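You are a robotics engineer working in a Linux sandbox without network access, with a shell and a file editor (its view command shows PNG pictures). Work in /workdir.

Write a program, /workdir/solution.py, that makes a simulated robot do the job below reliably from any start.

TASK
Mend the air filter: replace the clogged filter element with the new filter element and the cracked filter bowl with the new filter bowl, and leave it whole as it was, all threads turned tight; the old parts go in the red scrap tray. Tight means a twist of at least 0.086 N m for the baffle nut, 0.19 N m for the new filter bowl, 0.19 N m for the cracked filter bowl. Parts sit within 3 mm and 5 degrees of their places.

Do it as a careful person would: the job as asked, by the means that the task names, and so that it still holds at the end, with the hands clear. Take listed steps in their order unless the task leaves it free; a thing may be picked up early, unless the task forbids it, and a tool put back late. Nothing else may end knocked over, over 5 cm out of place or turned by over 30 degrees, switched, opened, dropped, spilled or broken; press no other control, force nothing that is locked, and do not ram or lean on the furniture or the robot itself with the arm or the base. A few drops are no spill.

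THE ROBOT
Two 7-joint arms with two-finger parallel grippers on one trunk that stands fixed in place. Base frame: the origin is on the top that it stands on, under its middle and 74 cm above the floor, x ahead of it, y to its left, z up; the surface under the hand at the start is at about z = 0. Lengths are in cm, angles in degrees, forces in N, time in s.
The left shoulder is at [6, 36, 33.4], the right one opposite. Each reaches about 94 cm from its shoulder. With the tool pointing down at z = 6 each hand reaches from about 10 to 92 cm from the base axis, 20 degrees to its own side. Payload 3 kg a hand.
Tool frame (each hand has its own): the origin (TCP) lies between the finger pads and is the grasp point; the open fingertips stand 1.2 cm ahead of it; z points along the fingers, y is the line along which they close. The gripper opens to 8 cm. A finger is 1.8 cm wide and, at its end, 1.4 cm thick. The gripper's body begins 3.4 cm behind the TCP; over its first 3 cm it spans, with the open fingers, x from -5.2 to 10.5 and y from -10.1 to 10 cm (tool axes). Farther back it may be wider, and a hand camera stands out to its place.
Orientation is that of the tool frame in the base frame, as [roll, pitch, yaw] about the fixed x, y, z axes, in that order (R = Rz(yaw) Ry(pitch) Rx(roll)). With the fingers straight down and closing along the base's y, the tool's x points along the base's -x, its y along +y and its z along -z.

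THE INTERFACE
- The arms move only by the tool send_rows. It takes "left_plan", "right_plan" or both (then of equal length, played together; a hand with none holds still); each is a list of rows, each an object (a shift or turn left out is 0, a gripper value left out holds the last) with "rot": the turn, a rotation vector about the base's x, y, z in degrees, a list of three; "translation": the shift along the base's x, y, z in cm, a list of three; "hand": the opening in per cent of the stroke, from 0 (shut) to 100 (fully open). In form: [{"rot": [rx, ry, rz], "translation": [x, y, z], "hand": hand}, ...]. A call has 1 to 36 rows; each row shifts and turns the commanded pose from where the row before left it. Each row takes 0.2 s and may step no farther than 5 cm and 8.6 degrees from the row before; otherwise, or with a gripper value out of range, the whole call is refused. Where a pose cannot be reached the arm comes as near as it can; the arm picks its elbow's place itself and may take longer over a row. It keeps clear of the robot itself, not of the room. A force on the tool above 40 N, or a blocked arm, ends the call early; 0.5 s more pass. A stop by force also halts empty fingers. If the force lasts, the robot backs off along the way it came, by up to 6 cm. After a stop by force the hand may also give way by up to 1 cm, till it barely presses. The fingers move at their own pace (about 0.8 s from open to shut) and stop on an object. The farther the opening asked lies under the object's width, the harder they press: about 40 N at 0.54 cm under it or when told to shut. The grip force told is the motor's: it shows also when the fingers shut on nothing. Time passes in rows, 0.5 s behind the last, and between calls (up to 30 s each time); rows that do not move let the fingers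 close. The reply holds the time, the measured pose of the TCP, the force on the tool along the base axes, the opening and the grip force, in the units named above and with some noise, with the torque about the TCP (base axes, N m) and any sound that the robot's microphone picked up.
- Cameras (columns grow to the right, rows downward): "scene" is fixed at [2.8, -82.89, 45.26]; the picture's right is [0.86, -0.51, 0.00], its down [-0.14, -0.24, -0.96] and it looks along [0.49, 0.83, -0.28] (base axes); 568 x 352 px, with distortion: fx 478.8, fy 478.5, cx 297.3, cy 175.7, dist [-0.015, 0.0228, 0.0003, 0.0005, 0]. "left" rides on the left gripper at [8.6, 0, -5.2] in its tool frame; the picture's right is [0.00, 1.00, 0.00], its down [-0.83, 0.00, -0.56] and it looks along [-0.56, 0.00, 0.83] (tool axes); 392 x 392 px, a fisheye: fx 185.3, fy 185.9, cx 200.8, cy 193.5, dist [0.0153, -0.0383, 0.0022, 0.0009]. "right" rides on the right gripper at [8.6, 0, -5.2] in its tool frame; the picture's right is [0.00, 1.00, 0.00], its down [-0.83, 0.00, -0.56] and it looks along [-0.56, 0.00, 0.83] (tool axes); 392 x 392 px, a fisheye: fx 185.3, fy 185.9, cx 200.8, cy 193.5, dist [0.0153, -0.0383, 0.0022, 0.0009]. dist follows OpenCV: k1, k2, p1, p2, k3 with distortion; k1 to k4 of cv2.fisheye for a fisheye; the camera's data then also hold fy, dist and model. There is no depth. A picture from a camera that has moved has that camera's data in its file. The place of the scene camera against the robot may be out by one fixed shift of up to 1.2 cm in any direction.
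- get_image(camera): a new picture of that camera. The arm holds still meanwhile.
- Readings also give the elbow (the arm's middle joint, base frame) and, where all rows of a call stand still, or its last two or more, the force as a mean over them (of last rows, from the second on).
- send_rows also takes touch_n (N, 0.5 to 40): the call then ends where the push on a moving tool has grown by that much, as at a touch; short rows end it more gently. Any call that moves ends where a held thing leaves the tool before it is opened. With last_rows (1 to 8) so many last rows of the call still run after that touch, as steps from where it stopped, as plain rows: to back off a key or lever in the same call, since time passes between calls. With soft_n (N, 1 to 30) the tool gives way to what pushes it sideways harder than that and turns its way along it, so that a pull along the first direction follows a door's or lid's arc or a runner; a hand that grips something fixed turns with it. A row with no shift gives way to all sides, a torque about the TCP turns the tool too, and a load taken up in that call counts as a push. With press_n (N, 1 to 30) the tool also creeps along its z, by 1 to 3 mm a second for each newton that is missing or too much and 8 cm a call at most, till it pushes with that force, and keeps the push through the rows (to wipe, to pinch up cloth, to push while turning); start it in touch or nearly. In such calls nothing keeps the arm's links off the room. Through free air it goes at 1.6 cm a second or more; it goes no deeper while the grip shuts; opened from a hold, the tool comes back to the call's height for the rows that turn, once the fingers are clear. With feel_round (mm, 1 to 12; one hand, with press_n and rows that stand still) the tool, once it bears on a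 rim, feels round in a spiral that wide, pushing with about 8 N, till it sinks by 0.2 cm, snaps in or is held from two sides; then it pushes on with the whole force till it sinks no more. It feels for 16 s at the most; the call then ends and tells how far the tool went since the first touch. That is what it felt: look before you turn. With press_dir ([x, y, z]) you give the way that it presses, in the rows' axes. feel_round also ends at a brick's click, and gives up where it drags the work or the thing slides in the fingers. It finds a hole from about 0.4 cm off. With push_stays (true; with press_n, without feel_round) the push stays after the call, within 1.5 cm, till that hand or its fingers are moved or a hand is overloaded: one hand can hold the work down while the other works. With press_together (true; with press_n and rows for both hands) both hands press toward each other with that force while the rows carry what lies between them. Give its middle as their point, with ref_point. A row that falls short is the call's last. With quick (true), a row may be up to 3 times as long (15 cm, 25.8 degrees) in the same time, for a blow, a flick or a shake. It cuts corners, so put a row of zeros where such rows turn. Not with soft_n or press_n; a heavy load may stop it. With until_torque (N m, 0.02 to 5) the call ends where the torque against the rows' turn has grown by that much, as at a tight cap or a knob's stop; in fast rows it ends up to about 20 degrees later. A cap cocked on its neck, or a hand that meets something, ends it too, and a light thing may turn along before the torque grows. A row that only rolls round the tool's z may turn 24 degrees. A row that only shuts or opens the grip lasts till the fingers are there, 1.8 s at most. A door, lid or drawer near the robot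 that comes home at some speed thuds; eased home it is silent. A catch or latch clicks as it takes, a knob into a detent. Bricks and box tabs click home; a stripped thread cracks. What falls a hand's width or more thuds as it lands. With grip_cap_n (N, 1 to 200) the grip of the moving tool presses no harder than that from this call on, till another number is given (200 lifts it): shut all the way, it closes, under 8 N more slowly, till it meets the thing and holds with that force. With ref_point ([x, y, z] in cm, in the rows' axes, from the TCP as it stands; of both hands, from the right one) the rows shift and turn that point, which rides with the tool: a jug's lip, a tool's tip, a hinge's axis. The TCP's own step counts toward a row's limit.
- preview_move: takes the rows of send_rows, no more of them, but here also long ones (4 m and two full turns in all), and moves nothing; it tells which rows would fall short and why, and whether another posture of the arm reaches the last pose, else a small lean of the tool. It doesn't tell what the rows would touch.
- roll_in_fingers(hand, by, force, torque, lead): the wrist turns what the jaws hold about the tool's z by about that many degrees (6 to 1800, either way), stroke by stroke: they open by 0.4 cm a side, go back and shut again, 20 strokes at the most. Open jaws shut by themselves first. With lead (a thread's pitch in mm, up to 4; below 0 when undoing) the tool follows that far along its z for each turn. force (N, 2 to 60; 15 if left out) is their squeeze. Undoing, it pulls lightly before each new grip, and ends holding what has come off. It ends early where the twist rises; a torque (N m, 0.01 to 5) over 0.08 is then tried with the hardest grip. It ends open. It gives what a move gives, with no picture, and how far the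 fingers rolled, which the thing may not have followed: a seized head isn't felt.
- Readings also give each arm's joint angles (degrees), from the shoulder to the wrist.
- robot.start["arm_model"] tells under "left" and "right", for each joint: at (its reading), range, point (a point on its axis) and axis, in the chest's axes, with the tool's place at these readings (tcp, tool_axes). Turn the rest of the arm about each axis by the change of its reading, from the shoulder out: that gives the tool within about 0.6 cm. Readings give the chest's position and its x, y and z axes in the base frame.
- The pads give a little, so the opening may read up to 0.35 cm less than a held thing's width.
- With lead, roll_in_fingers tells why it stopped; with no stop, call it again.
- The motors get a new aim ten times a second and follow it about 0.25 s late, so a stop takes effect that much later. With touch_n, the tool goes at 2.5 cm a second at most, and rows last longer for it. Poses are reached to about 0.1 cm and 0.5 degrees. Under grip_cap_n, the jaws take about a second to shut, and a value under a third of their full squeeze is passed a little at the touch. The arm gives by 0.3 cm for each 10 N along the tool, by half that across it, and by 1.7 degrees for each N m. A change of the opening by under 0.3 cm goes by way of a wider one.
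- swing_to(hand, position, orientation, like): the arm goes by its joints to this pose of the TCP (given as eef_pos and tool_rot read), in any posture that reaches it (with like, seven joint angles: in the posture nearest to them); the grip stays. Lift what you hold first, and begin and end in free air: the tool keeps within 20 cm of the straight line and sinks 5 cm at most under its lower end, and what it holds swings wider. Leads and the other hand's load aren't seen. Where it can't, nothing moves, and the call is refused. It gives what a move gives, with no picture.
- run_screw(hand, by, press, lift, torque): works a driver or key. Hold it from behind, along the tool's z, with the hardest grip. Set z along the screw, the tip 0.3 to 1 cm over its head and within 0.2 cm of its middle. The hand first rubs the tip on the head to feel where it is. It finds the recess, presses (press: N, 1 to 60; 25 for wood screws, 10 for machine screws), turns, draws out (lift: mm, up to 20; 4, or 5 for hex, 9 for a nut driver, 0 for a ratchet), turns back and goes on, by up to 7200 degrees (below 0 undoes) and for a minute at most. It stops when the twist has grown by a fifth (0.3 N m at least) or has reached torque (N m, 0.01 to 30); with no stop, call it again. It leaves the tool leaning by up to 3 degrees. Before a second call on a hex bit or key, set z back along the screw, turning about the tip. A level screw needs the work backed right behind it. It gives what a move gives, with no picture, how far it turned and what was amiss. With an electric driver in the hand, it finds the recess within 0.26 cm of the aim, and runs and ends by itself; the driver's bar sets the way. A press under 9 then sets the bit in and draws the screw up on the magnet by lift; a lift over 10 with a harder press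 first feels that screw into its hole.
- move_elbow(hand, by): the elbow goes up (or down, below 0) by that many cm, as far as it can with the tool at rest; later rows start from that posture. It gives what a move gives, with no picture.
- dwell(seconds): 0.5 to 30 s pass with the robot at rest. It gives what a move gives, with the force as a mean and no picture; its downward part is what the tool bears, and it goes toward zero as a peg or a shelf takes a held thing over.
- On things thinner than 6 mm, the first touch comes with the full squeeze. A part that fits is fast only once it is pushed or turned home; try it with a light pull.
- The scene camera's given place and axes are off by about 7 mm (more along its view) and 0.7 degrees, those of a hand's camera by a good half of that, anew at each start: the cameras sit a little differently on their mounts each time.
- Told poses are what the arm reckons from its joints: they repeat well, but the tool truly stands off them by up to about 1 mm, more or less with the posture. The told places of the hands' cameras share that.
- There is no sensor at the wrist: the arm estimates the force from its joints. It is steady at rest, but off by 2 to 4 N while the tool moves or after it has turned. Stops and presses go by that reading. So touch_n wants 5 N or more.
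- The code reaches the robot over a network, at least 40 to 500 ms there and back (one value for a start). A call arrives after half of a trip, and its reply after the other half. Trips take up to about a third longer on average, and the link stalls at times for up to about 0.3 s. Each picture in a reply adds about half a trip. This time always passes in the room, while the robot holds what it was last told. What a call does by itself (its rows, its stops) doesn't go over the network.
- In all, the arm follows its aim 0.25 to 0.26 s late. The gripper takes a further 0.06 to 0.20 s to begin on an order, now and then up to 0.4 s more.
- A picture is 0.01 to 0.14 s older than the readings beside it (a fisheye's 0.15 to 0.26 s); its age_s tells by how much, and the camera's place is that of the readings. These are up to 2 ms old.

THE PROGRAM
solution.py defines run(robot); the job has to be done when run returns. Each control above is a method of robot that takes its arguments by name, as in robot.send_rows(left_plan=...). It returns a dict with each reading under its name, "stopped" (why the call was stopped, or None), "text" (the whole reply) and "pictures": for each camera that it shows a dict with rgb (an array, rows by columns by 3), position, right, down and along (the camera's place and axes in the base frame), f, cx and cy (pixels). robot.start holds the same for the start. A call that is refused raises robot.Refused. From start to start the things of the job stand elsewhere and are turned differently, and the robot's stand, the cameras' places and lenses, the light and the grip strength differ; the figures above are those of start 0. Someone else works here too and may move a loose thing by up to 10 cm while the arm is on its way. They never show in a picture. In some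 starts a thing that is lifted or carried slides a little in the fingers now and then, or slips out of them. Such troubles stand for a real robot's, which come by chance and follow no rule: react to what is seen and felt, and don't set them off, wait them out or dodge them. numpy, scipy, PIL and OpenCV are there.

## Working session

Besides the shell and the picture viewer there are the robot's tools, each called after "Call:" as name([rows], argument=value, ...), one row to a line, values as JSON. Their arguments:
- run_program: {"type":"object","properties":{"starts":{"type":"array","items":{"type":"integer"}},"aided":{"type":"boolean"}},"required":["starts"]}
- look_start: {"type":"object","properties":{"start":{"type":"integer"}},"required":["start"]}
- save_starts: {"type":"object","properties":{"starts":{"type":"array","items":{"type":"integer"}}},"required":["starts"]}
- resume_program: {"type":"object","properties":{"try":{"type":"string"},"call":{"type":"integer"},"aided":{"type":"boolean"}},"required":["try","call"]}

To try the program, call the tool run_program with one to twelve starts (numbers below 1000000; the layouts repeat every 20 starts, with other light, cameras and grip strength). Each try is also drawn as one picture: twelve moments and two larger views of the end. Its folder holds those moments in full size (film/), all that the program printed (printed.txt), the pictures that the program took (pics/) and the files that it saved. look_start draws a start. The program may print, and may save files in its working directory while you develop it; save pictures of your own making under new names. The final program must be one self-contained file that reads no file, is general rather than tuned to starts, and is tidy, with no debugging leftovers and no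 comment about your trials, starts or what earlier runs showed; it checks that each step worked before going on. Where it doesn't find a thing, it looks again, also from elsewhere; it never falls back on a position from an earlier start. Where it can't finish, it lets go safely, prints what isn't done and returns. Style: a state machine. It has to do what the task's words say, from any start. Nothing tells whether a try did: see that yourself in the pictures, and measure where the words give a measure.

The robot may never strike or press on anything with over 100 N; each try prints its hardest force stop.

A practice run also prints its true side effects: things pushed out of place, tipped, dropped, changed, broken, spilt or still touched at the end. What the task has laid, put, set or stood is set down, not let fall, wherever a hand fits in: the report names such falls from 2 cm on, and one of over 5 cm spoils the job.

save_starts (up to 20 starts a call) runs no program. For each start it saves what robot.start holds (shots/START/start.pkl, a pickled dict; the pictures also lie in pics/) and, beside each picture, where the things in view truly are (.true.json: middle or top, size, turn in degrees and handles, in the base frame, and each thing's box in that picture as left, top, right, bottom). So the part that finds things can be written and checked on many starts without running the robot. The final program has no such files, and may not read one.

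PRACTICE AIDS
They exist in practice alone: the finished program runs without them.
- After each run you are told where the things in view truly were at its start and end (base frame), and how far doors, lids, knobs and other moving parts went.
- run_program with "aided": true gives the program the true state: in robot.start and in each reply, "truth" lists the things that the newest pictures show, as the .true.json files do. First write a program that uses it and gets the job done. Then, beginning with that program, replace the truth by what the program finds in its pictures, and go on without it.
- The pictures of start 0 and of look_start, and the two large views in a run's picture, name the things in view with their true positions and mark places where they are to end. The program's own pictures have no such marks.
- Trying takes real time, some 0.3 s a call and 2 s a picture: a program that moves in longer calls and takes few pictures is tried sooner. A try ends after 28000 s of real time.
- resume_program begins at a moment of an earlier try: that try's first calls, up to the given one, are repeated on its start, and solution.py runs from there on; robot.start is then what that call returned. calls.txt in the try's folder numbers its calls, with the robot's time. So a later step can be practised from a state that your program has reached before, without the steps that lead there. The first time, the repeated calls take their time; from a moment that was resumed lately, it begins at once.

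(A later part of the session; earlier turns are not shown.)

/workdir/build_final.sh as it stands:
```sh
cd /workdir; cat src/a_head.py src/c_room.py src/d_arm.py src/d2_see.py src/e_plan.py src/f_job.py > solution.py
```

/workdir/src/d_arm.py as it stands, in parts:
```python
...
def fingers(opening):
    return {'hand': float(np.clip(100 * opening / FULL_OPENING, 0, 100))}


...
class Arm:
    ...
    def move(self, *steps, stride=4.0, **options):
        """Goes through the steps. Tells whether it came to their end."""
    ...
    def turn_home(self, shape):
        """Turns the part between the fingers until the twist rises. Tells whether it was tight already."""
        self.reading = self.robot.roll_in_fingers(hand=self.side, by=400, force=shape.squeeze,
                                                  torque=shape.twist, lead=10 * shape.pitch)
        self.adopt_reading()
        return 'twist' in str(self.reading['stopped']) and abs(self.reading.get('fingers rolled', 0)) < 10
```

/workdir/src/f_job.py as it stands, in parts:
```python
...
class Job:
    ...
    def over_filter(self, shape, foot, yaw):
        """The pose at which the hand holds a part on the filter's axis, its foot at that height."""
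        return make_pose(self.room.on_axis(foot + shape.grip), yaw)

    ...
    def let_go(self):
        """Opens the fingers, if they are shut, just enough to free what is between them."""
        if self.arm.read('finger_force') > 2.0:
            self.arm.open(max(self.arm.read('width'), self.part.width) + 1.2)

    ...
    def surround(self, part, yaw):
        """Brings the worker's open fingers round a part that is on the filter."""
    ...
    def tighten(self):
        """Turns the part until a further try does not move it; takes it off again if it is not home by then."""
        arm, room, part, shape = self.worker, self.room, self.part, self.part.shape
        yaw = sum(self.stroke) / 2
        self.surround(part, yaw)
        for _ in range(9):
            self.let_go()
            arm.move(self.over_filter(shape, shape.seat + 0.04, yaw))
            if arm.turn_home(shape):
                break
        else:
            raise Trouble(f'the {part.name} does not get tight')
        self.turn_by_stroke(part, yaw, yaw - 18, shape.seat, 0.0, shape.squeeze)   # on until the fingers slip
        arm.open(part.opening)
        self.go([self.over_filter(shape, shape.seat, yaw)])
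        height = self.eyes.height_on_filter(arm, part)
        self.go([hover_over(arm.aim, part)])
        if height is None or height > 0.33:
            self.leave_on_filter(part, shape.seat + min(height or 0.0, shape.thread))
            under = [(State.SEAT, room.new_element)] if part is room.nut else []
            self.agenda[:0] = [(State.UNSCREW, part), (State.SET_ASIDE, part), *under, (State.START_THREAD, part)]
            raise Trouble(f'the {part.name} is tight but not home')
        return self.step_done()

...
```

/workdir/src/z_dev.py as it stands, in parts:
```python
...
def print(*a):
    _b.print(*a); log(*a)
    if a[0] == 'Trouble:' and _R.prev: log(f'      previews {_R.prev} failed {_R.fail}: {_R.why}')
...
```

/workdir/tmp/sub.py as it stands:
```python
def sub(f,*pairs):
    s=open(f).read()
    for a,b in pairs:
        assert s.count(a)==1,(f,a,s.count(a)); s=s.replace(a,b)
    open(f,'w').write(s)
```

```bash
cd /workdir; python3 - <<'EOF'
import sys; sys.path.insert(0,'tmp')
from sub import sub
sub('src/d_arm.py',
 ('''"""Turns the part between the fingers until the twist rises. Tells whether it was tight already."""''',
  '''"""Turns the part between the fingers. Tells whether the twist rose to what it is tightened with."""'''),
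 ('''        return 'twist' in str(self.reading['stopped']) and abs(self.reading.get('fingers rolled', 0)) < 10''',
  '''        return 'twist' in str(self.reading['stopped'])'''))
sub('src/f_job.py',
 ('''"""Turns the part until a further try does not move it; takes it off again if it is not home by then."""''',
  '''"""Turns the part until the twist rises twice in a row; takes it off again if it is not home by then."""'''),
 ('''        self.surround(part, yaw)
        for _ in range(9):
            self.let_go()
            arm.move(self.over_filter(shape, shape.seat + 0.04, yaw))
            if arm.turn_home(shape):
                break
''','''        self.surround(part, yaw)
        rises = 0
        for _ in range(9):
            self.let_go()
            arm.move(self.over_filter(shape, shape.seat + 0.04, yaw))
            rises = rises + 1 if arm.turn_home(shape) else 0
            if rises == 2:
                break
'''))
EOF
sh build_final.sh; diff solution.py old/final_candidate_ctx7.py; python3 -m py_compile solution.py; md5sum solution.py; cp solution.py old/final_candidate_ctx8.py
```

```text
497c497
<         """Turns the part between the fingers. Tells whether the twist rose to what it is tightened with."""
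---
>         """Turns the part between the fingers until the twist rises. Tells whether it was tight already."""
501c501
<         return 'twist' in str(self.reading['stopped'])
---
>         return 'twist' in str(self.reading['stopped']) and abs(self.reading.get('fingers rolled', 0)) < 10
1480c1480
<         """Turns the part until the twist rises twice in a row; takes it off again if it is not home by then."""
---
>         """Turns the part until a further try does not move it; takes it off again if it is not home by then."""
1484d1483
<         rises = 0
1488,1489c1487
<             rises = rises + 1 if arm.turn_home(shape) else 0
<             if rises == 2:
---
>             if arm.turn_home(shape):
3d6fe1293b4f00d001224c4a903eb3b6  solution.py
```

Call:
run_program(starts=[310,311,312,313,314,315,316,317,318,319])

```text
start 310: the program ran to its end; ended at 502 s after 204 calls; force stops 0; side effects: none; picture: runs/043_start310/film.png
truly, at the start (base frame, cm): new filter element middle [29.4, 17.2, 1.6], turned -103.0 degrees; new filter bowl middle [50.8, -11.1, 4.3], turned -3.0 degrees; cracked filter bowl middle [32.0, 6.0, 13.3], turned -90.0 degrees; red scrap tray top [27.6, -17.8, 0.4], turned -104.0 degrees; leaflet middle [50.6, 17.5, 13.3], turned -93.0 degrees
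truly, at the end (base frame, cm): new filter element middle [32.0, 6.0, 12.0], turned 32.0 degrees; baffle nut middle [32.0, 6.0, 14.4], turned -14.0 degrees; new filter bowl middle [32.0, 6.0, 13.3], turned -94.0 degrees; clogged filter element middle [30.5, -14.7, 2.0], turned -105.0 degrees; cracked filter bowl middle [28.4, -19.8, 4.7], turned -44.0 degrees; red scrap tray top [27.6, -17.8, 0.4], turned -104.0 degrees; red scrap tray middle [27.6, -17.8, 1.3], turned -104.0 degrees; leaflet middle [50.6, 17.5, 13.3], turned -93.0 degrees
The filter is mended.

start 311: the program ran to its end; ended at 593 s after 238 calls; force stops 1, the hardest at 40 N; side effects: none; picture: runs/043_start311/film.png
truly, at the start (base frame, cm): new filter element middle [31.5, 7.6, 1.6], turned -15.0 degrees; new filter bowl middle [12.5, 10.0, 4.3], turned -5.0 degrees; cracked filter bowl middle [22.0, 6.0, 13.3], turned -90.0 degrees; red scrap tray top [22.0, -25.0, 0.4], turned -90.0 degrees; leaflet middle [49.7, -2.9, 13.3], turned -97.0 degrees
truly, at the end (base frame, cm): baffle nut middle [22.0, 6.0, 14.4], turned -6.0 degrees; new filter bowl middle [22.0, 6.0, 13.3], turned 159.0 degrees; clogged filter element middle [21.9, -23.5, 2.0], turned -90.0 degrees; cracked filter bowl middle [24.5, -27.5, 4.7], turned -13.0 degrees; red scrap tray top [22.0, -25.0, 0.4], turned -90.0 degrees; leaflet middle [49.7, -2.9, 13.3], turned -97.0 degrees; red scrap tray middle [22.0, -25.0, 1.3], turned -90.0 degrees
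The filter is mended.

start 312: the program ran to its end; ended at 555 s after 223 calls; force stops 0; side effects: none; picture: runs/043_start312/film.png
truly, at the start (base frame, cm): new filter element middle [22.4, 19.5, 1.6], turned 171.0 degrees; new filter bowl middle [33.9, 33.2, 4.3], turned -178.0 degrees; cracked filter bowl middle [32.0, 21.0, 13.3], turned -90.0 degrees; red scrap tray top [32.0, -10.0, 0.4], turned -90.0 degrees; leaflet middle [58.1, 31.0, 13.3], turned -111.0 degrees; red scrap tray middle [32.0, -10.0, 1.3], turned -90.0 degrees
truly, at the end (base frame, cm): new filter element middle [32.0, 21.0, 12.0], turned -114.0 degrees; baffle nut middle [32.0, 21.0, 14.4], turned 175.0 degrees; new filter bowl middle [32.0, 21.0, 13.3], turned 62.0 degrees; clogged filter element middle [32.4, -7.4, 2.0], turned -90.0 degrees; cracked filter bowl middle [34.7, -13.6, 4.7], turned 1.0 degrees; red scrap tray top [32.0, -10.0, 0.4], turned -90.0 degrees; red scrap tray middle [32.0, -10.0, 1.3], turned -90.0 degrees
The filter is mended.

start 313: the program ran to its end; ended at 575 s after 211 calls; force stops 0; side effects: none; picture: runs/043_start313/film.png
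truly, at the start (base frame, cm): new filter element middle [16.7, 13.6, 1.6], turned 63.0 degrees; new filter bowl middle [36.2, 16.8, 4.3], turned -114.0 degrees; cracked filter bowl middle [27.0, 21.0, 13.3], turned -90.0 degrees; red scrap tray top [27.0, -10.0, 0.4], turned -90.0 degrees; leaflet middle [54.8, 29.4, 13.3], turned -101.0 degrees
truly, at the end (base frame, cm): new filter element middle [27.0, 21.0, 12.0], turned 169.0 degrees; baffle nut middle [27.0, 21.0, 14.4], turned -14.0 degrees; new filter bowl middle [27.0, 21.0, 13.3], turned 126.0 degrees; clogged filter element middle [27.3, -8.2, 2.0], turned -90.0 degrees; cracked filter bowl middle [29.6, -13.8, 4.7], turned 1.0 degrees; red scrap tray top [27.0, -10.0, 0.4], turned -90.0 degrees; red scrap tray middle [27.0, -10.0, 1.3], turned -90.0 degrees
The filter is mended.

start 314: the program ran to its end; ended at 619 s after 246 calls; force stops 0; side effects: none; picture: runs/043_start314/film.png
truly, at the start (base frame, cm): new filter element middle [1.5, 10.1, 1.6], turned 51.0 degrees; new filter bowl middle [18.1, -2.0, 4.3], turned 71.0 degrees; cracked filter bowl middle [17.0, 11.0, 13.3], turned -90.0 degrees; red scrap tray top [17.0, -20.0, 0.4], turned -90.0 degrees; leaflet middle [45.0, 14.6, 13.3], turned -79.0 degrees
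truly, at the end (base frame, cm): new filter element middle [17.0, 11.0, 12.0], turned 97.0 degrees; baffle nut middle [17.0, 11.0, 14.4], turned -9.0 degrees; new filter bowl middle [17.0, 11.0, 13.3], turned 25.0 degrees; clogged filter element middle [16.8, -15.3, 2.0], turned -95.0 degrees; cracked filter bowl middle [15.5, -22.0, 4.7], turned 0.0 degrees; red scrap tray top [17.0, -20.0, 0.4], turned -90.0 degrees; leaflet middle [45.0, 14.6, 13.3], turned -79.0 degrees; red scrap tray middle [17.0, -20.0, 1.3], turned -90.0 degrees
The filter is mended.

start 315: the program ran to its end; ended at 555 s after 205 calls; force stops 0; side effects: none; picture: runs/043_start315/film.png
truly, at the start (base frame, cm): new filter element middle [37.0, 2.8, 1.6], turned 5.0 degrees; new filter bowl middle [37.7, -4.5, 4.3], turned -104.0 degrees; cracked filter bowl middle [27.0, 6.0, 13.3], turned -90.0 degrees; red scrap tray top [32.2, -19.7, 0.4], turned 103.0 degrees; leaflet middle [58.1, 18.1, 13.3], turned -81.0 degrees; red scrap tray middle [32.2, -19.7, 1.3], turned 103.0 degrees
truly, at the end (base frame, cm): new filter element middle [27.0, 6.0, 12.0], turned 5.0 degrees; baffle nut middle [27.0, 6.0, 14.4], turned 174.0 degrees; new filter bowl middle [27.0, 6.0, 13.3], turned 77.0 degrees; clogged filter element middle [34.2, -19.4, 2.0], turned -150.0 degrees; cracked filter bowl middle [31.3, -16.2, 4.7], turned 1.0 degrees; red scrap tray top [32.2, -19.7, 0.4], turned 103.0 degrees; red scrap tray middle [32.2, -19.7, 1.3], turned 103.0 degrees; leaflet middle [58.1, 18.1, 13.3], turned -81.0 degrees
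The filter is mended.

start 316: the program ran to its end; ended at 621 s after 218 calls; force stops 0; side effects: none; picture: runs/043_start316/film.png
truly, at the start (base frame, cm): new filter element middle [15.9, -3.4, 1.6], turned 117.0 degrees; new filter bowl middle [24.1, 4.2, 4.3], turned 30.0 degrees; cracked filter bowl middle [12.0, 6.0, 13.3], turned -90.0 degrees; red scrap tray top [7.7, -17.3, 0.4], turned 91.0 degrees; leaflet middle [40.8, 7.4, 13.3], turned -84.0 degrees
truly, at the end (base frame, cm): new filter element middle [12.0, 6.0, 12.0], turned 117.0 degrees; baffle nut middle [12.0, 6.0, 14.4], turned 84.0 degrees; new filter bowl middle [12.0, 6.0, 13.3], turned -105.0 degrees; clogged filter element middle [8.4, -19.1, 2.0], turned -75.0 degrees; cracked filter bowl middle [10.4, -14.2, 4.7], turned 0.0 degrees; red scrap tray top [7.7, -17.3, 0.4], turned 90.0 degrees; leaflet middle [40.8, 7.4, 13.3], turned -84.0 degrees; red scrap tray middle [7.7, -17.3, 1.3], turned 90.0 degrees
The filter is mended.

start 317: the program ran to its end; ended at 712 s after 279 calls; force stops 0; side effects: none; picture: runs/043_start317/film.png
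truly, at the start (base frame, cm): new filter element middle [34.1, 18.9, 1.6], turned 99.0 degrees; new filter bowl middle [28.0, -6.7, 4.3], turned 22.0 degrees; cracked filter bowl middle [27.0, 11.0, 13.3], turned -90.0 degrees; red scrap tray top [27.0, -20.0, 0.4], turned -90.0 degrees; leaflet middle [50.8, 18.7, 13.3], turned -92.0 degrees; red scrap tray middle [27.0, -20.0, 1.3], turned -90.0 degrees
truly, at the end (base frame, cm): new filter element middle [27.0, 11.1, 12.0], turned -172.0 degrees; baffle nut middle [27.0, 11.0, 14.4], turned -9.0 degrees; new filter bowl middle [27.0, 11.0, 13.3], turned -158.0 degrees; clogged filter element middle [27.0, -18.4, 2.0], turned -120.0 degrees; cracked filter bowl middle [29.5, -22.4, 4.7], turned 106.0 degrees; red scrap tray top [27.0, -20.0, 0.4], turned -90.0 degrees; leaflet middle [50.8, 18.7, 13.3], turned -92.0 degrees; red scrap tray middle [27.0, -20.0, 1.3], turned -90.0 degrees
Trouble: the cracked filter bowl has left the fingers
Trouble: the cracked filter bowl is still on its thread
The filter is mended.

start 318: the program ran to its end; ended at 629 s after 217 calls; force stops 0; side effects: none; picture: runs/043_start318/film.png
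truly, at the start (base frame, cm): new filter element middle [26.4, -4.1, 1.6], turned 177.0 degrees; new filter bowl middle [9.0, 4.6, 4.3], turned 130.0 degrees; cracked filter bowl middle [22.0, 11.0, 13.3], turned -90.0 degrees; red scrap tray top [22.0, -20.0, 0.4], turned -90.0 degrees; leaflet middle [47.9, 22.6, 13.3], turned -93.0 degrees
truly, at the end (base frame, cm): new filter element middle [22.0, 11.0, 12.0], turned 176.0 degrees; baffle nut middle [22.0, 11.0, 14.4], turned 175.0 degrees; new filter bowl middle [22.0, 11.0, 13.3], turned -35.0 degrees; clogged filter element middle [23.6, -16.4, 2.0], turned -105.0 degrees; cracked filter bowl middle [20.5, -22.3, 4.7], turned 1.0 degrees; red scrap tray top [22.0, -20.0, 0.4], turned -90.0 degrees; red scrap tray middle [22.0, -20.0, 1.3], turned -90.0 degrees; leaflet middle [47.9, 22.6, 13.3], turned -93.0 degrees
The filter is mended.

start 319: the program ran to its end; ended at 517 s after 207 calls; force stops 0; side effects: none; picture: runs/043_start319/film.png
truly, at the start (base frame, cm): new filter element middle [8.7, 20.1, 1.6], turned 64.0 degrees; new filter bowl middle [34.1, 1.2, 4.3], turned 35.0 degrees; cracked filter bowl middle [22.0, 16.0, 13.3], turned -90.0 degrees; red scrap tray top [16.8, -1.8, 0.4], turned -109.0 degrees; leaflet middle [49.5, 19.7, 13.3], turned -92.0 degrees
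truly, at the end (base frame, cm): new filter element middle [22.0, 16.0, 12.0], turned 65.0 degrees; baffle nut middle [22.0, 16.0, 14.4], turned -7.0 degrees; new filter bowl middle [22.0, 16.0, 13.3], turned 81.0 degrees; clogged filter element middle [18.5, -2.3, 2.0], turned -30.0 degrees; cracked filter bowl middle [16.7, 2.1, 4.7], turned 106.0 degrees; red scrap tray top [16.8, -1.8, 0.4], turned -109.0 degrees; red scrap tray middle [16.8, -1.8, 1.3], turned -109.0 degrees; leaflet middle [49.5, 19.7, 13.3], turned -92.0 degrees
The filter is mended.
```

View /workdir/runs/043_start311/film.png

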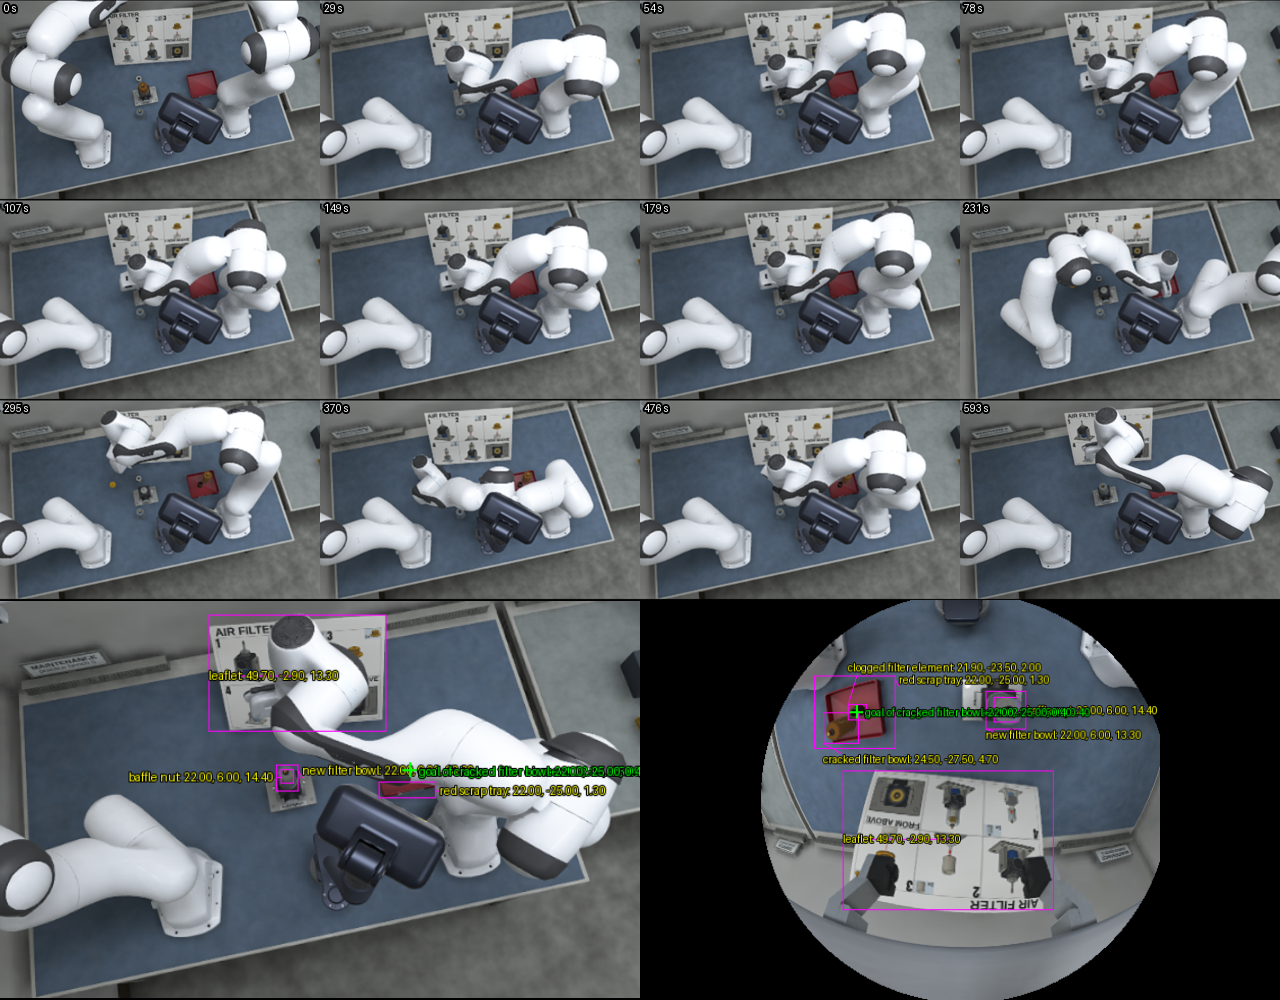

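```bash
cd /workdir; cat runs/043_start311/printed.txt; sed -e 's/ s send_rows//' -e 's/ s preview_move/P/' -e 's/ s get_image/ IMG/' -e 's/ s roll_in_fingers/ ROLL/' runs/043_start311/calls.txt | tr '\n' ';'; echo; ls runs/043_start311/film runs/043_start311/pics | grep -v json | tr '\n' ' '; for s in 310 311 312 313 314 315 316 317 318 319; do echo; echo -n "$s: "; grep -B1 roll_in runs/043_start$s/calls.txt | awk '/send/{t=$2} /roll/{printf "%.0f ", $2-t}'; done
```

```text
The filter is mended.
1 4.2;2 6.2 s swing_to;3 9.6;4 9.8P;5 10.9;6 11.0 IMG;7 13.5P;8 15.4;9 15.5 IMG;10 17.0P;11 23.3;12 23.4 IMG;13 25.9;14 26.0 IMG;15 28.8;16 32.4;17 33.9;18 36.0;19 38.2;20 40.1;21 42.1;22 43.8;23 45.9;24 47.5;25 48.6;26 48.7 IMG;27 50.4;28 53.8;29 59.5;30 65.2;31 71.1;32 72.2;33 78.5;34 79.5;35 81.4;36 82.3;37 82.6P;38 86.5;39 86.7 IMG;40 89.2;41 91.8;42 93.1;43 94.5;44 94.7 IMG;45 96.5;46 96.7P;47 100.1;48 101.4;49 103.3;50 106.5;51 111.8;52 117.0;53 122.3;54 127.8;55 133.0;56 138.3;57 143.8;58 149.5;59 150.5;60 156.3;61 157.4;62 163.4;63 164.5;64 170.3;65 171.4;66 177.1;67 178.2;68 179.4;69 180.3;70 180.7P;71 184.8;72 184.9 IMG;73 187.8;74 190.3;75 191.6;76 192.8;77 193.0 IMG;78 195.2P;79 199.9;80 204.5;81 207.5 s swing_to;82 210.0 s swing_to;83 214.1;84 214.8P;85 214.9P;86 219.6;87 222.5;88 225.0;89 226.8;90 227.7;91 227.9P;92 231.3;93 231.5 IMG;94 234.4;95 236.8;96 238.1;97 239.5;98 239.7 IMG;99 242.7P;100 242.8P;101 245.1;102 245.3 IMG;103 247.1;104 250.8;105 250.9 IMG;106 253.0;107 254.9;108 255.8;109 256.0P;110 257.9;111 258.1 IMG;112 260.5;113 263.2;114 264.8;115 265.8;116 266.1 IMG;117 268.0P;118 272.9;119 277.5;120 279.4 s swing_to;121 281.8 s swing_to;122 285.9;123 286.4P;124 286.6P;125 294.7;126 296.1;127 296.3 IMG;128 298.0;129 302.4;130 302.6 IMG;131 305.2;132 307.1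;133 308.2;134 308.5P;135 311.9;136 312.1 IMG;137 314.8;138 317.5;139 318.7;140 320.0;141 320.2 IMG;142 321.2P;143 323.5;144 323.7 IMG;145 325.1;146 329.6;147 329.8 IMG;148 332.2;149 332.4P;150 334.5;151 336.7;152 338.6;153 340.1;154 340.3P;155 342.3;156 343.2;157 345.9;158 348.4;159 350.5;160 352.3;161 354.6;162 356.5;163 357.8;164 358.9;165 359.1 IMG;166 359.4P;167 363.5;168 363.6 IMG;169 365.2;170 369.9;171 370.0 IMG;172 372.1;173 372.2P;174 374.1;175 376.0;176 377.8;177 378.9;178 379.0P;179 381.1;180 382.0;181 383.2;182 385.6;183 388.0;184 389.1;185 390.0;186 395.6;187 401.3;188 407.7;189 413.5;190 419.2;191 424.8;192 430.5;193 436.6;194 442.4;195 448.1;196 449.2;197 450.6;198 475.7 ROLL;199 476.8;200 488.4 ROLL;201 490.5;202 491.7;203 492.6;204 492.8 IMG;205 493.8;206 494.0P;207 498.5;208 498.6 IMG;209 500.2;210 503.7;211 503.9 IMG;212 505.9;213 507.8;214 508.6;215 508.8P;216 510.7;217 511.5;218 514.8;219 517.1;220 519.9;221 521.0;222 521.9;223 527.5;224 533.0;225 538.7;226 539.7;227 541.6;228 567.6 ROLL;229 569.9;230 582.4 ROLL;231 585.2;232 586.3;233 587.2;234 587.3 IMG;235 588.6;236 588.7P;237 592.6;238 592.7 IMG;
runs/043_start311/film: 00_0s.png 01_29s.png 02_54s.png 03_78s.png 04_107s.png 05_149s.png 06_179s.png 07_231s.png 08_295s.png 09_370s.png 10_476s.png 11_593s.png  runs/043_start311/pics: 000_left.png 000_right.png 000_scene.png 007_right.png 011_right.png 015_right.png 017_right.png 033_right.png 052_right.png 058_right.png 095_right.png 101_right.png 120_left.png 125_left.png 130_left.png 133_left.png 139_left.png 145_left.png 158_right.png 161_right.png 168_right.png 173_right.png 176_right.png 180_right.png 199_right.png 202_right.png 206_right.png 243_right.png 247_right.png 251_right.png 276_right.png 280_right.png 
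310: 25 12 26 13 
311: 25 12 26 12 
312: 26 12 27 13 
313: 24 19 27 22 
314: 25 12 26 13 
315: 25 12 26 13 
316: 25 14 28 14 
317: 27 25 27 14 
318: 25 12 26 13 
319: 24 12 26 12 
```

```bash
cd /workdir; cat > solution.py <<'EOF'
def run(robot):
    r = robot.start
    print({k: v for k, v in r.items() if k in ('time', 'stopped', 'right_eef_pos', 'right_force', 'right_width') or k.startswith('stops')})
EOF
```

```text
(no output)
```

Call:
resume_program(try="043_start311", call=122)

```text
start 311: the program ran to its end; ended at 286 s after 0 calls; force stops 0; side effects: none; picture: runs/044_start311/film.png
truly, at the start (base frame, cm): new filter element middle [31.5, 7.6, 1.6], turned -15.0 degrees; new filter bowl middle [12.5, 10.0, 4.3], turned -5.0 degrees; cracked filter bowl middle [22.0, 6.0, 13.3], turned -90.0 degrees; red scrap tray top [22.0, -25.0, 0.4], turned -90.0 degrees; leaflet middle [49.7, -2.9, 13.3], turned -97.0 degrees
truly, at the end (base frame, cm): new filter element middle [31.5, 7.6, 1.6], turned -15.0 degrees; baffle nut middle [32.0, 22.0, 0.8], turned 6.0 degrees; new filter bowl middle [12.5, 10.0, 4.3], turned -5.0 degrees; clogged filter element middle [21.9, -23.5, 2.0], turned -90.0 degrees; cracked filter bowl middle [24.5, -27.5, 4.7], turned -13.0 degrees; red scrap tray top [22.0, -25.0, 0.4], turned -90.0 degrees; leaflet middle [49.7, -2.9, 13.3], turned -97.0 degrees
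{'stopped': None, 'time': 285.9, 'right_eef_pos': [29.91, -0.05, 39.97], 'right_force': [-2.2, -0.4, -0.7], 'right_width': 4.74}
```

Call:
resume_program(try="043_start311", call=205)

```text
start 311: the program ran to its end; ended at 494 s after 0 calls; force stops 0; side effects: none; picture: runs/045_start311/film.png
truly, at the start (base frame, cm): new filter element middle [31.5, 7.6, 1.6], turned -15.0 degrees; new filter bowl middle [12.5, 10.0, 4.3], turned -5.0 degrees; cracked filter bowl middle [22.0, 6.0, 13.3], turned -90.0 degrees; red scrap tray top [22.0, -25.0, 0.4], turned -90.0 degrees; leaflet middle [49.7, -2.9, 13.3], turned -97.0 degrees
truly, at the end (base frame, cm): new filter element middle [22.0, 6.0, 12.0], turned -105.0 degrees; baffle nut middle [22.0, 6.0, 14.4], turned -6.0 degrees; new filter bowl middle [12.5, 10.0, 4.3], turned -5.0 degrees; clogged filter element middle [21.9, -23.5, 2.0], turned -90.0 degrees; cracked filter bowl middle [24.5, -27.5, 4.7], turned -13.0 degrees; red scrap tray top [22.0, -25.0, 0.4], turned -90.0 degrees; leaflet middle [49.7, -2.9, 13.3], turned -97.0 degrees; red scrap tray middle [22.0, -25.0, 1.3], turned -90.0 degrees
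{'stopped': None, 'time': 493.8, 'right_eef_pos': [22.01, 6.03, 17.52], 'right_force': [0.9, -1.0, -2.1], 'right_width': 4.74}
```

Call:
resume_program(try="043_start311", call=237)

```text
start 311: the program ran to its end; ended at 593 s after 0 calls; force stops 1, the hardest at 40 N; side effects: none; picture: runs/046_start311/film.png
truly, at the start (base frame, cm): new filter element middle [31.5, 7.6, 1.6], turned -15.0 degrees; new filter bowl middle [12.5, 10.0, 4.3], turned -5.0 degrees; cracked filter bowl middle [22.0, 6.0, 13.3], turned -90.0 degrees; red scrap tray top [22.0, -25.0, 0.4], turned -90.0 degrees; leaflet middle [49.7, -2.9, 13.3], turned -97.0 degrees
truly, at the end (base frame, cm): baffle nut middle [22.0, 6.0, 14.4], turned -6.0 degrees; new filter bowl middle [22.0, 6.0, 13.3], turned 159.0 degrees; clogged filter element middle [21.9, -23.5, 2.0], turned -90.0 degrees; cracked filter bowl middle [24.5, -27.5, 4.7], turned -13.0 degrees; red scrap tray top [22.0, -25.0, 0.4], turned -90.0 degrees; leaflet middle [49.7, -2.9, 13.3], turned -97.0 degrees; red scrap tray middle [22.0, -25.0, 1.3], turned -90.0 degrees
{'stopped': None, 'time': 592.6, 'right_eef_pos': [26.98, 0.0, 36.05], 'right_force': [-0.5, -0.6, 0.1], 'right_width': 6.99, 'stops so far': '1, the hardest at 40 N'}
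```

Call:
resume_program(try="043_start311", call=228)

```text
start 311: the program ran to its end; ended at 568 s after 0 calls; force stops 1, the hardest at 40 N; side effects: none; picture: runs/047_start311/film.png
truly, at the start (base frame, cm): new filter element middle [31.5, 7.6, 1.6], turned -15.0 degrees; new filter bowl middle [12.5, 10.0, 4.3], turned -5.0 degrees; cracked filter bowl middle [22.0, 6.0, 13.3], turned -90.0 degrees; red scrap tray top [22.0, -25.0, 0.4], turned -90.0 degrees; leaflet middle [49.7, -2.9, 13.3], turned -97.0 degrees
truly, at the end (base frame, cm): new filter element middle [22.0, 6.0, 12.0], turned -105.0 degrees; baffle nut middle [22.0, 6.0, 14.4], turned -6.0 degrees; new filter bowl middle [22.0, 6.0, 13.3], turned 165.0 degrees; clogged filter element middle [21.9, -23.5, 2.0], turned -90.0 degrees; cracked filter bowl middle [24.5, -27.5, 4.7], turned -13.0 degrees; red scrap tray top [22.0, -25.0, 0.4], turned -90.0 degrees; leaflet middle [49.7, -2.9, 13.3], turned -97.0 degrees; red scrap tray middle [22.0, -25.0, 1.3], turned -90.0 degrees
{'stopped': 'the twist at the wrist rose to the torque asked for', 'time': 567.6, 'right_eef_pos': [22.06, 5.98, 14.64], 'right_force': [-0.8, -0.1, 0.4], 'right_width': 6.7, 'stops so far': '1, the hardest at 40 N'}
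```

```bash
cd /workdir; grep -l "passed its limit" runs/*/log.txt; grep -n -B8 -A8 "passed its limit" runs/031_start236/log.txt | cut -c1-330
```

```text
runs/025_start176/log.txt
runs/029_start215/log.txt
runs/031_start234/log.txt
runs/031_start236/log.txt
284- 258  571.9 r n2 [11.96, 5.99, 15.17] yaw -0 tilt 0 F [2.6, 8.3, -17.2] Tz -0.03 w 4.4 22.7   
285- 259  572.7 r n1 [11.97, 6.0, 15.18] yaw -0 tilt 0 F [3.2, 5.7, -10.4] Tz 0.04 w 4.4 22.5   
286- 260  579.1 r n19 [12.0, 6.02, 15.09] yaw 0 tilt 0 F [3.7, 1.2, -0.5] Tz -0.14 w 4.4 21.5 {'grip_cap_n': 22}  
287- 261  584.9 r n19 [11.95, 6.0, 15.02] yaw 0 tilt 0 F [4.4, -0.2, 0.2] Tz 0.16 w 4.4 22.3 {'grip_cap_n': 22}  
288- 262  590.5 r n19 [11.97, 6.0, 14.91] yaw 0 tilt -0 F [2.8, -0.1, -0.1] Tz -0.1 w 4.4 22.4 {'grip_cap_n': 22}  
289-== tighten new filter bowl cpu 23
290- 263  592.0 r n1 [11.97, 6.0, 14.91] yaw 0 tilt -0 F [3.0, 0.4, -0.2] Tz -0.13 w 5.6 0.0   
291- 264  593.8 r n6 [11.93, 5.96, 14.75] yaw 90 tilt -0 F [2.2, 1.9, 0.1] Tz -0.13 w 5.6 0.0   
292: 265  599.0 r n0 [11.91, 5.98, 14.64] yaw 31 tilt 0 F [-0.5, -0.1, 2.1] Tz 0.03 w 4.38 20.6 {'hand': 'right', 'by': 400, 'force': 22, 'torque': 0.3, 'lead': 2.0} STOP the force on the tool passed its limit at 40 N (the readings are from after the stop); the commanded pose is now the measured one {'fingers rolled': 41.0, 'str
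293- 266  601.2 r n8 [11.96, 5.93, 14.68] yaw 90 tilt 0 F [4.1, 0.2, -0.3] Tz 0.04 w 4.38 20.9   
294- 267  627.2 r n0 [11.98, 5.99, 14.38] yaw 141 tilt -0 F [3.0, 1.3, 0.2] Tz -0.08 w 6.7 0.1 {'hand': 'right', 'by': 400, 'force': 22, 'torque': 0.3, 'lead': 2.0} STOP the twist at the wrist rose to the torque asked for {'fingers rolled': 187.0, 'strokes': 4}
295- 268  629.2 r n7 [11.97, 5.98, 14.85] yaw 90 tilt -0 F [1.2, -0.2, -0.4] Tz 0.01 w 6.7 0.1   
296- 269  641.7 r n0 [11.99, 6.04, 14.81] yaw 85 tilt 0 F [1.1, 0.4, 0.8] Tz 0.06 w 6.67 0.2 {'hand': 'right', 'by': 400, 'force': 22, 'torque': 0.3, 'lead': 2.0} STOP the twist at the wrist rose to the torque asked for {'fingers rolled': 1.0, 'strokes': 2}
297- 270  643.0 r n1 [11.99, 6.04, 14.8] yaw 85 tilt 0 F [1.0, 0.5, 0.6] Tz 0.08 w 6.97 0.1   
298- 271  643.7 r n1 [11.92, 5.99, 14.7] yaw 90 tilt -0 F [0.1, 0.8, 0.9] Tz 0.06 w 6.97 0.1   
299- 272 PIC p035 height_above  [12.0, 6.0, 13.3] tilt 0 z [9.0, 17.6]
300-      -> height_above 0.04  
```

Call:
resume_program(try="043_start311", call=220)

```text
start 311: the program ran to its end; ended at 520 s after 0 calls; force stops 1, the hardest at 40 N; side effects: fr bowl is still touched; picture: runs/048_start311/film.png
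truly, at the start (base frame, cm): new filter element middle [31.5, 7.6, 1.6], turned -15.0 degrees; new filter bowl middle [12.5, 10.0, 4.3], turned -5.0 degrees; cracked filter bowl middle [22.0, 6.0, 13.3], turned -90.0 degrees; red scrap tray top [22.0, -25.0, 0.4], turned -90.0 degrees; leaflet middle [49.7, -2.9, 13.3], turned -97.0 degrees
truly, at the end (base frame, cm): new filter element middle [22.0, 6.0, 12.0], turned -105.0 degrees; baffle nut middle [22.0, 6.0, 14.4], turned -6.0 degrees; new filter bowl middle [22.0, 6.0, 13.7], turned 160.0 degrees; clogged filter element middle [21.9, -23.5, 2.0], turned -90.0 degrees; cracked filter bowl middle [24.5, -27.5, 4.7], turned -13.0 degrees; red scrap tray top [22.0, -25.0, 0.4], turned -90.0 degrees; leaflet middle [49.7, -2.9, 13.3], turned -97.0 degrees; red scrap tray middle [22.0, -25.0, 1.3], turned -90.0 degrees
{'stopped': None, 'time': 519.9, 'right_eef_pos': [21.92, 5.99, 15.21], 'right_force': [-1.4, 0.3, 3.1], 'right_width': 4.37, 'stops so far': '1, the hardest at 40 N'}
```

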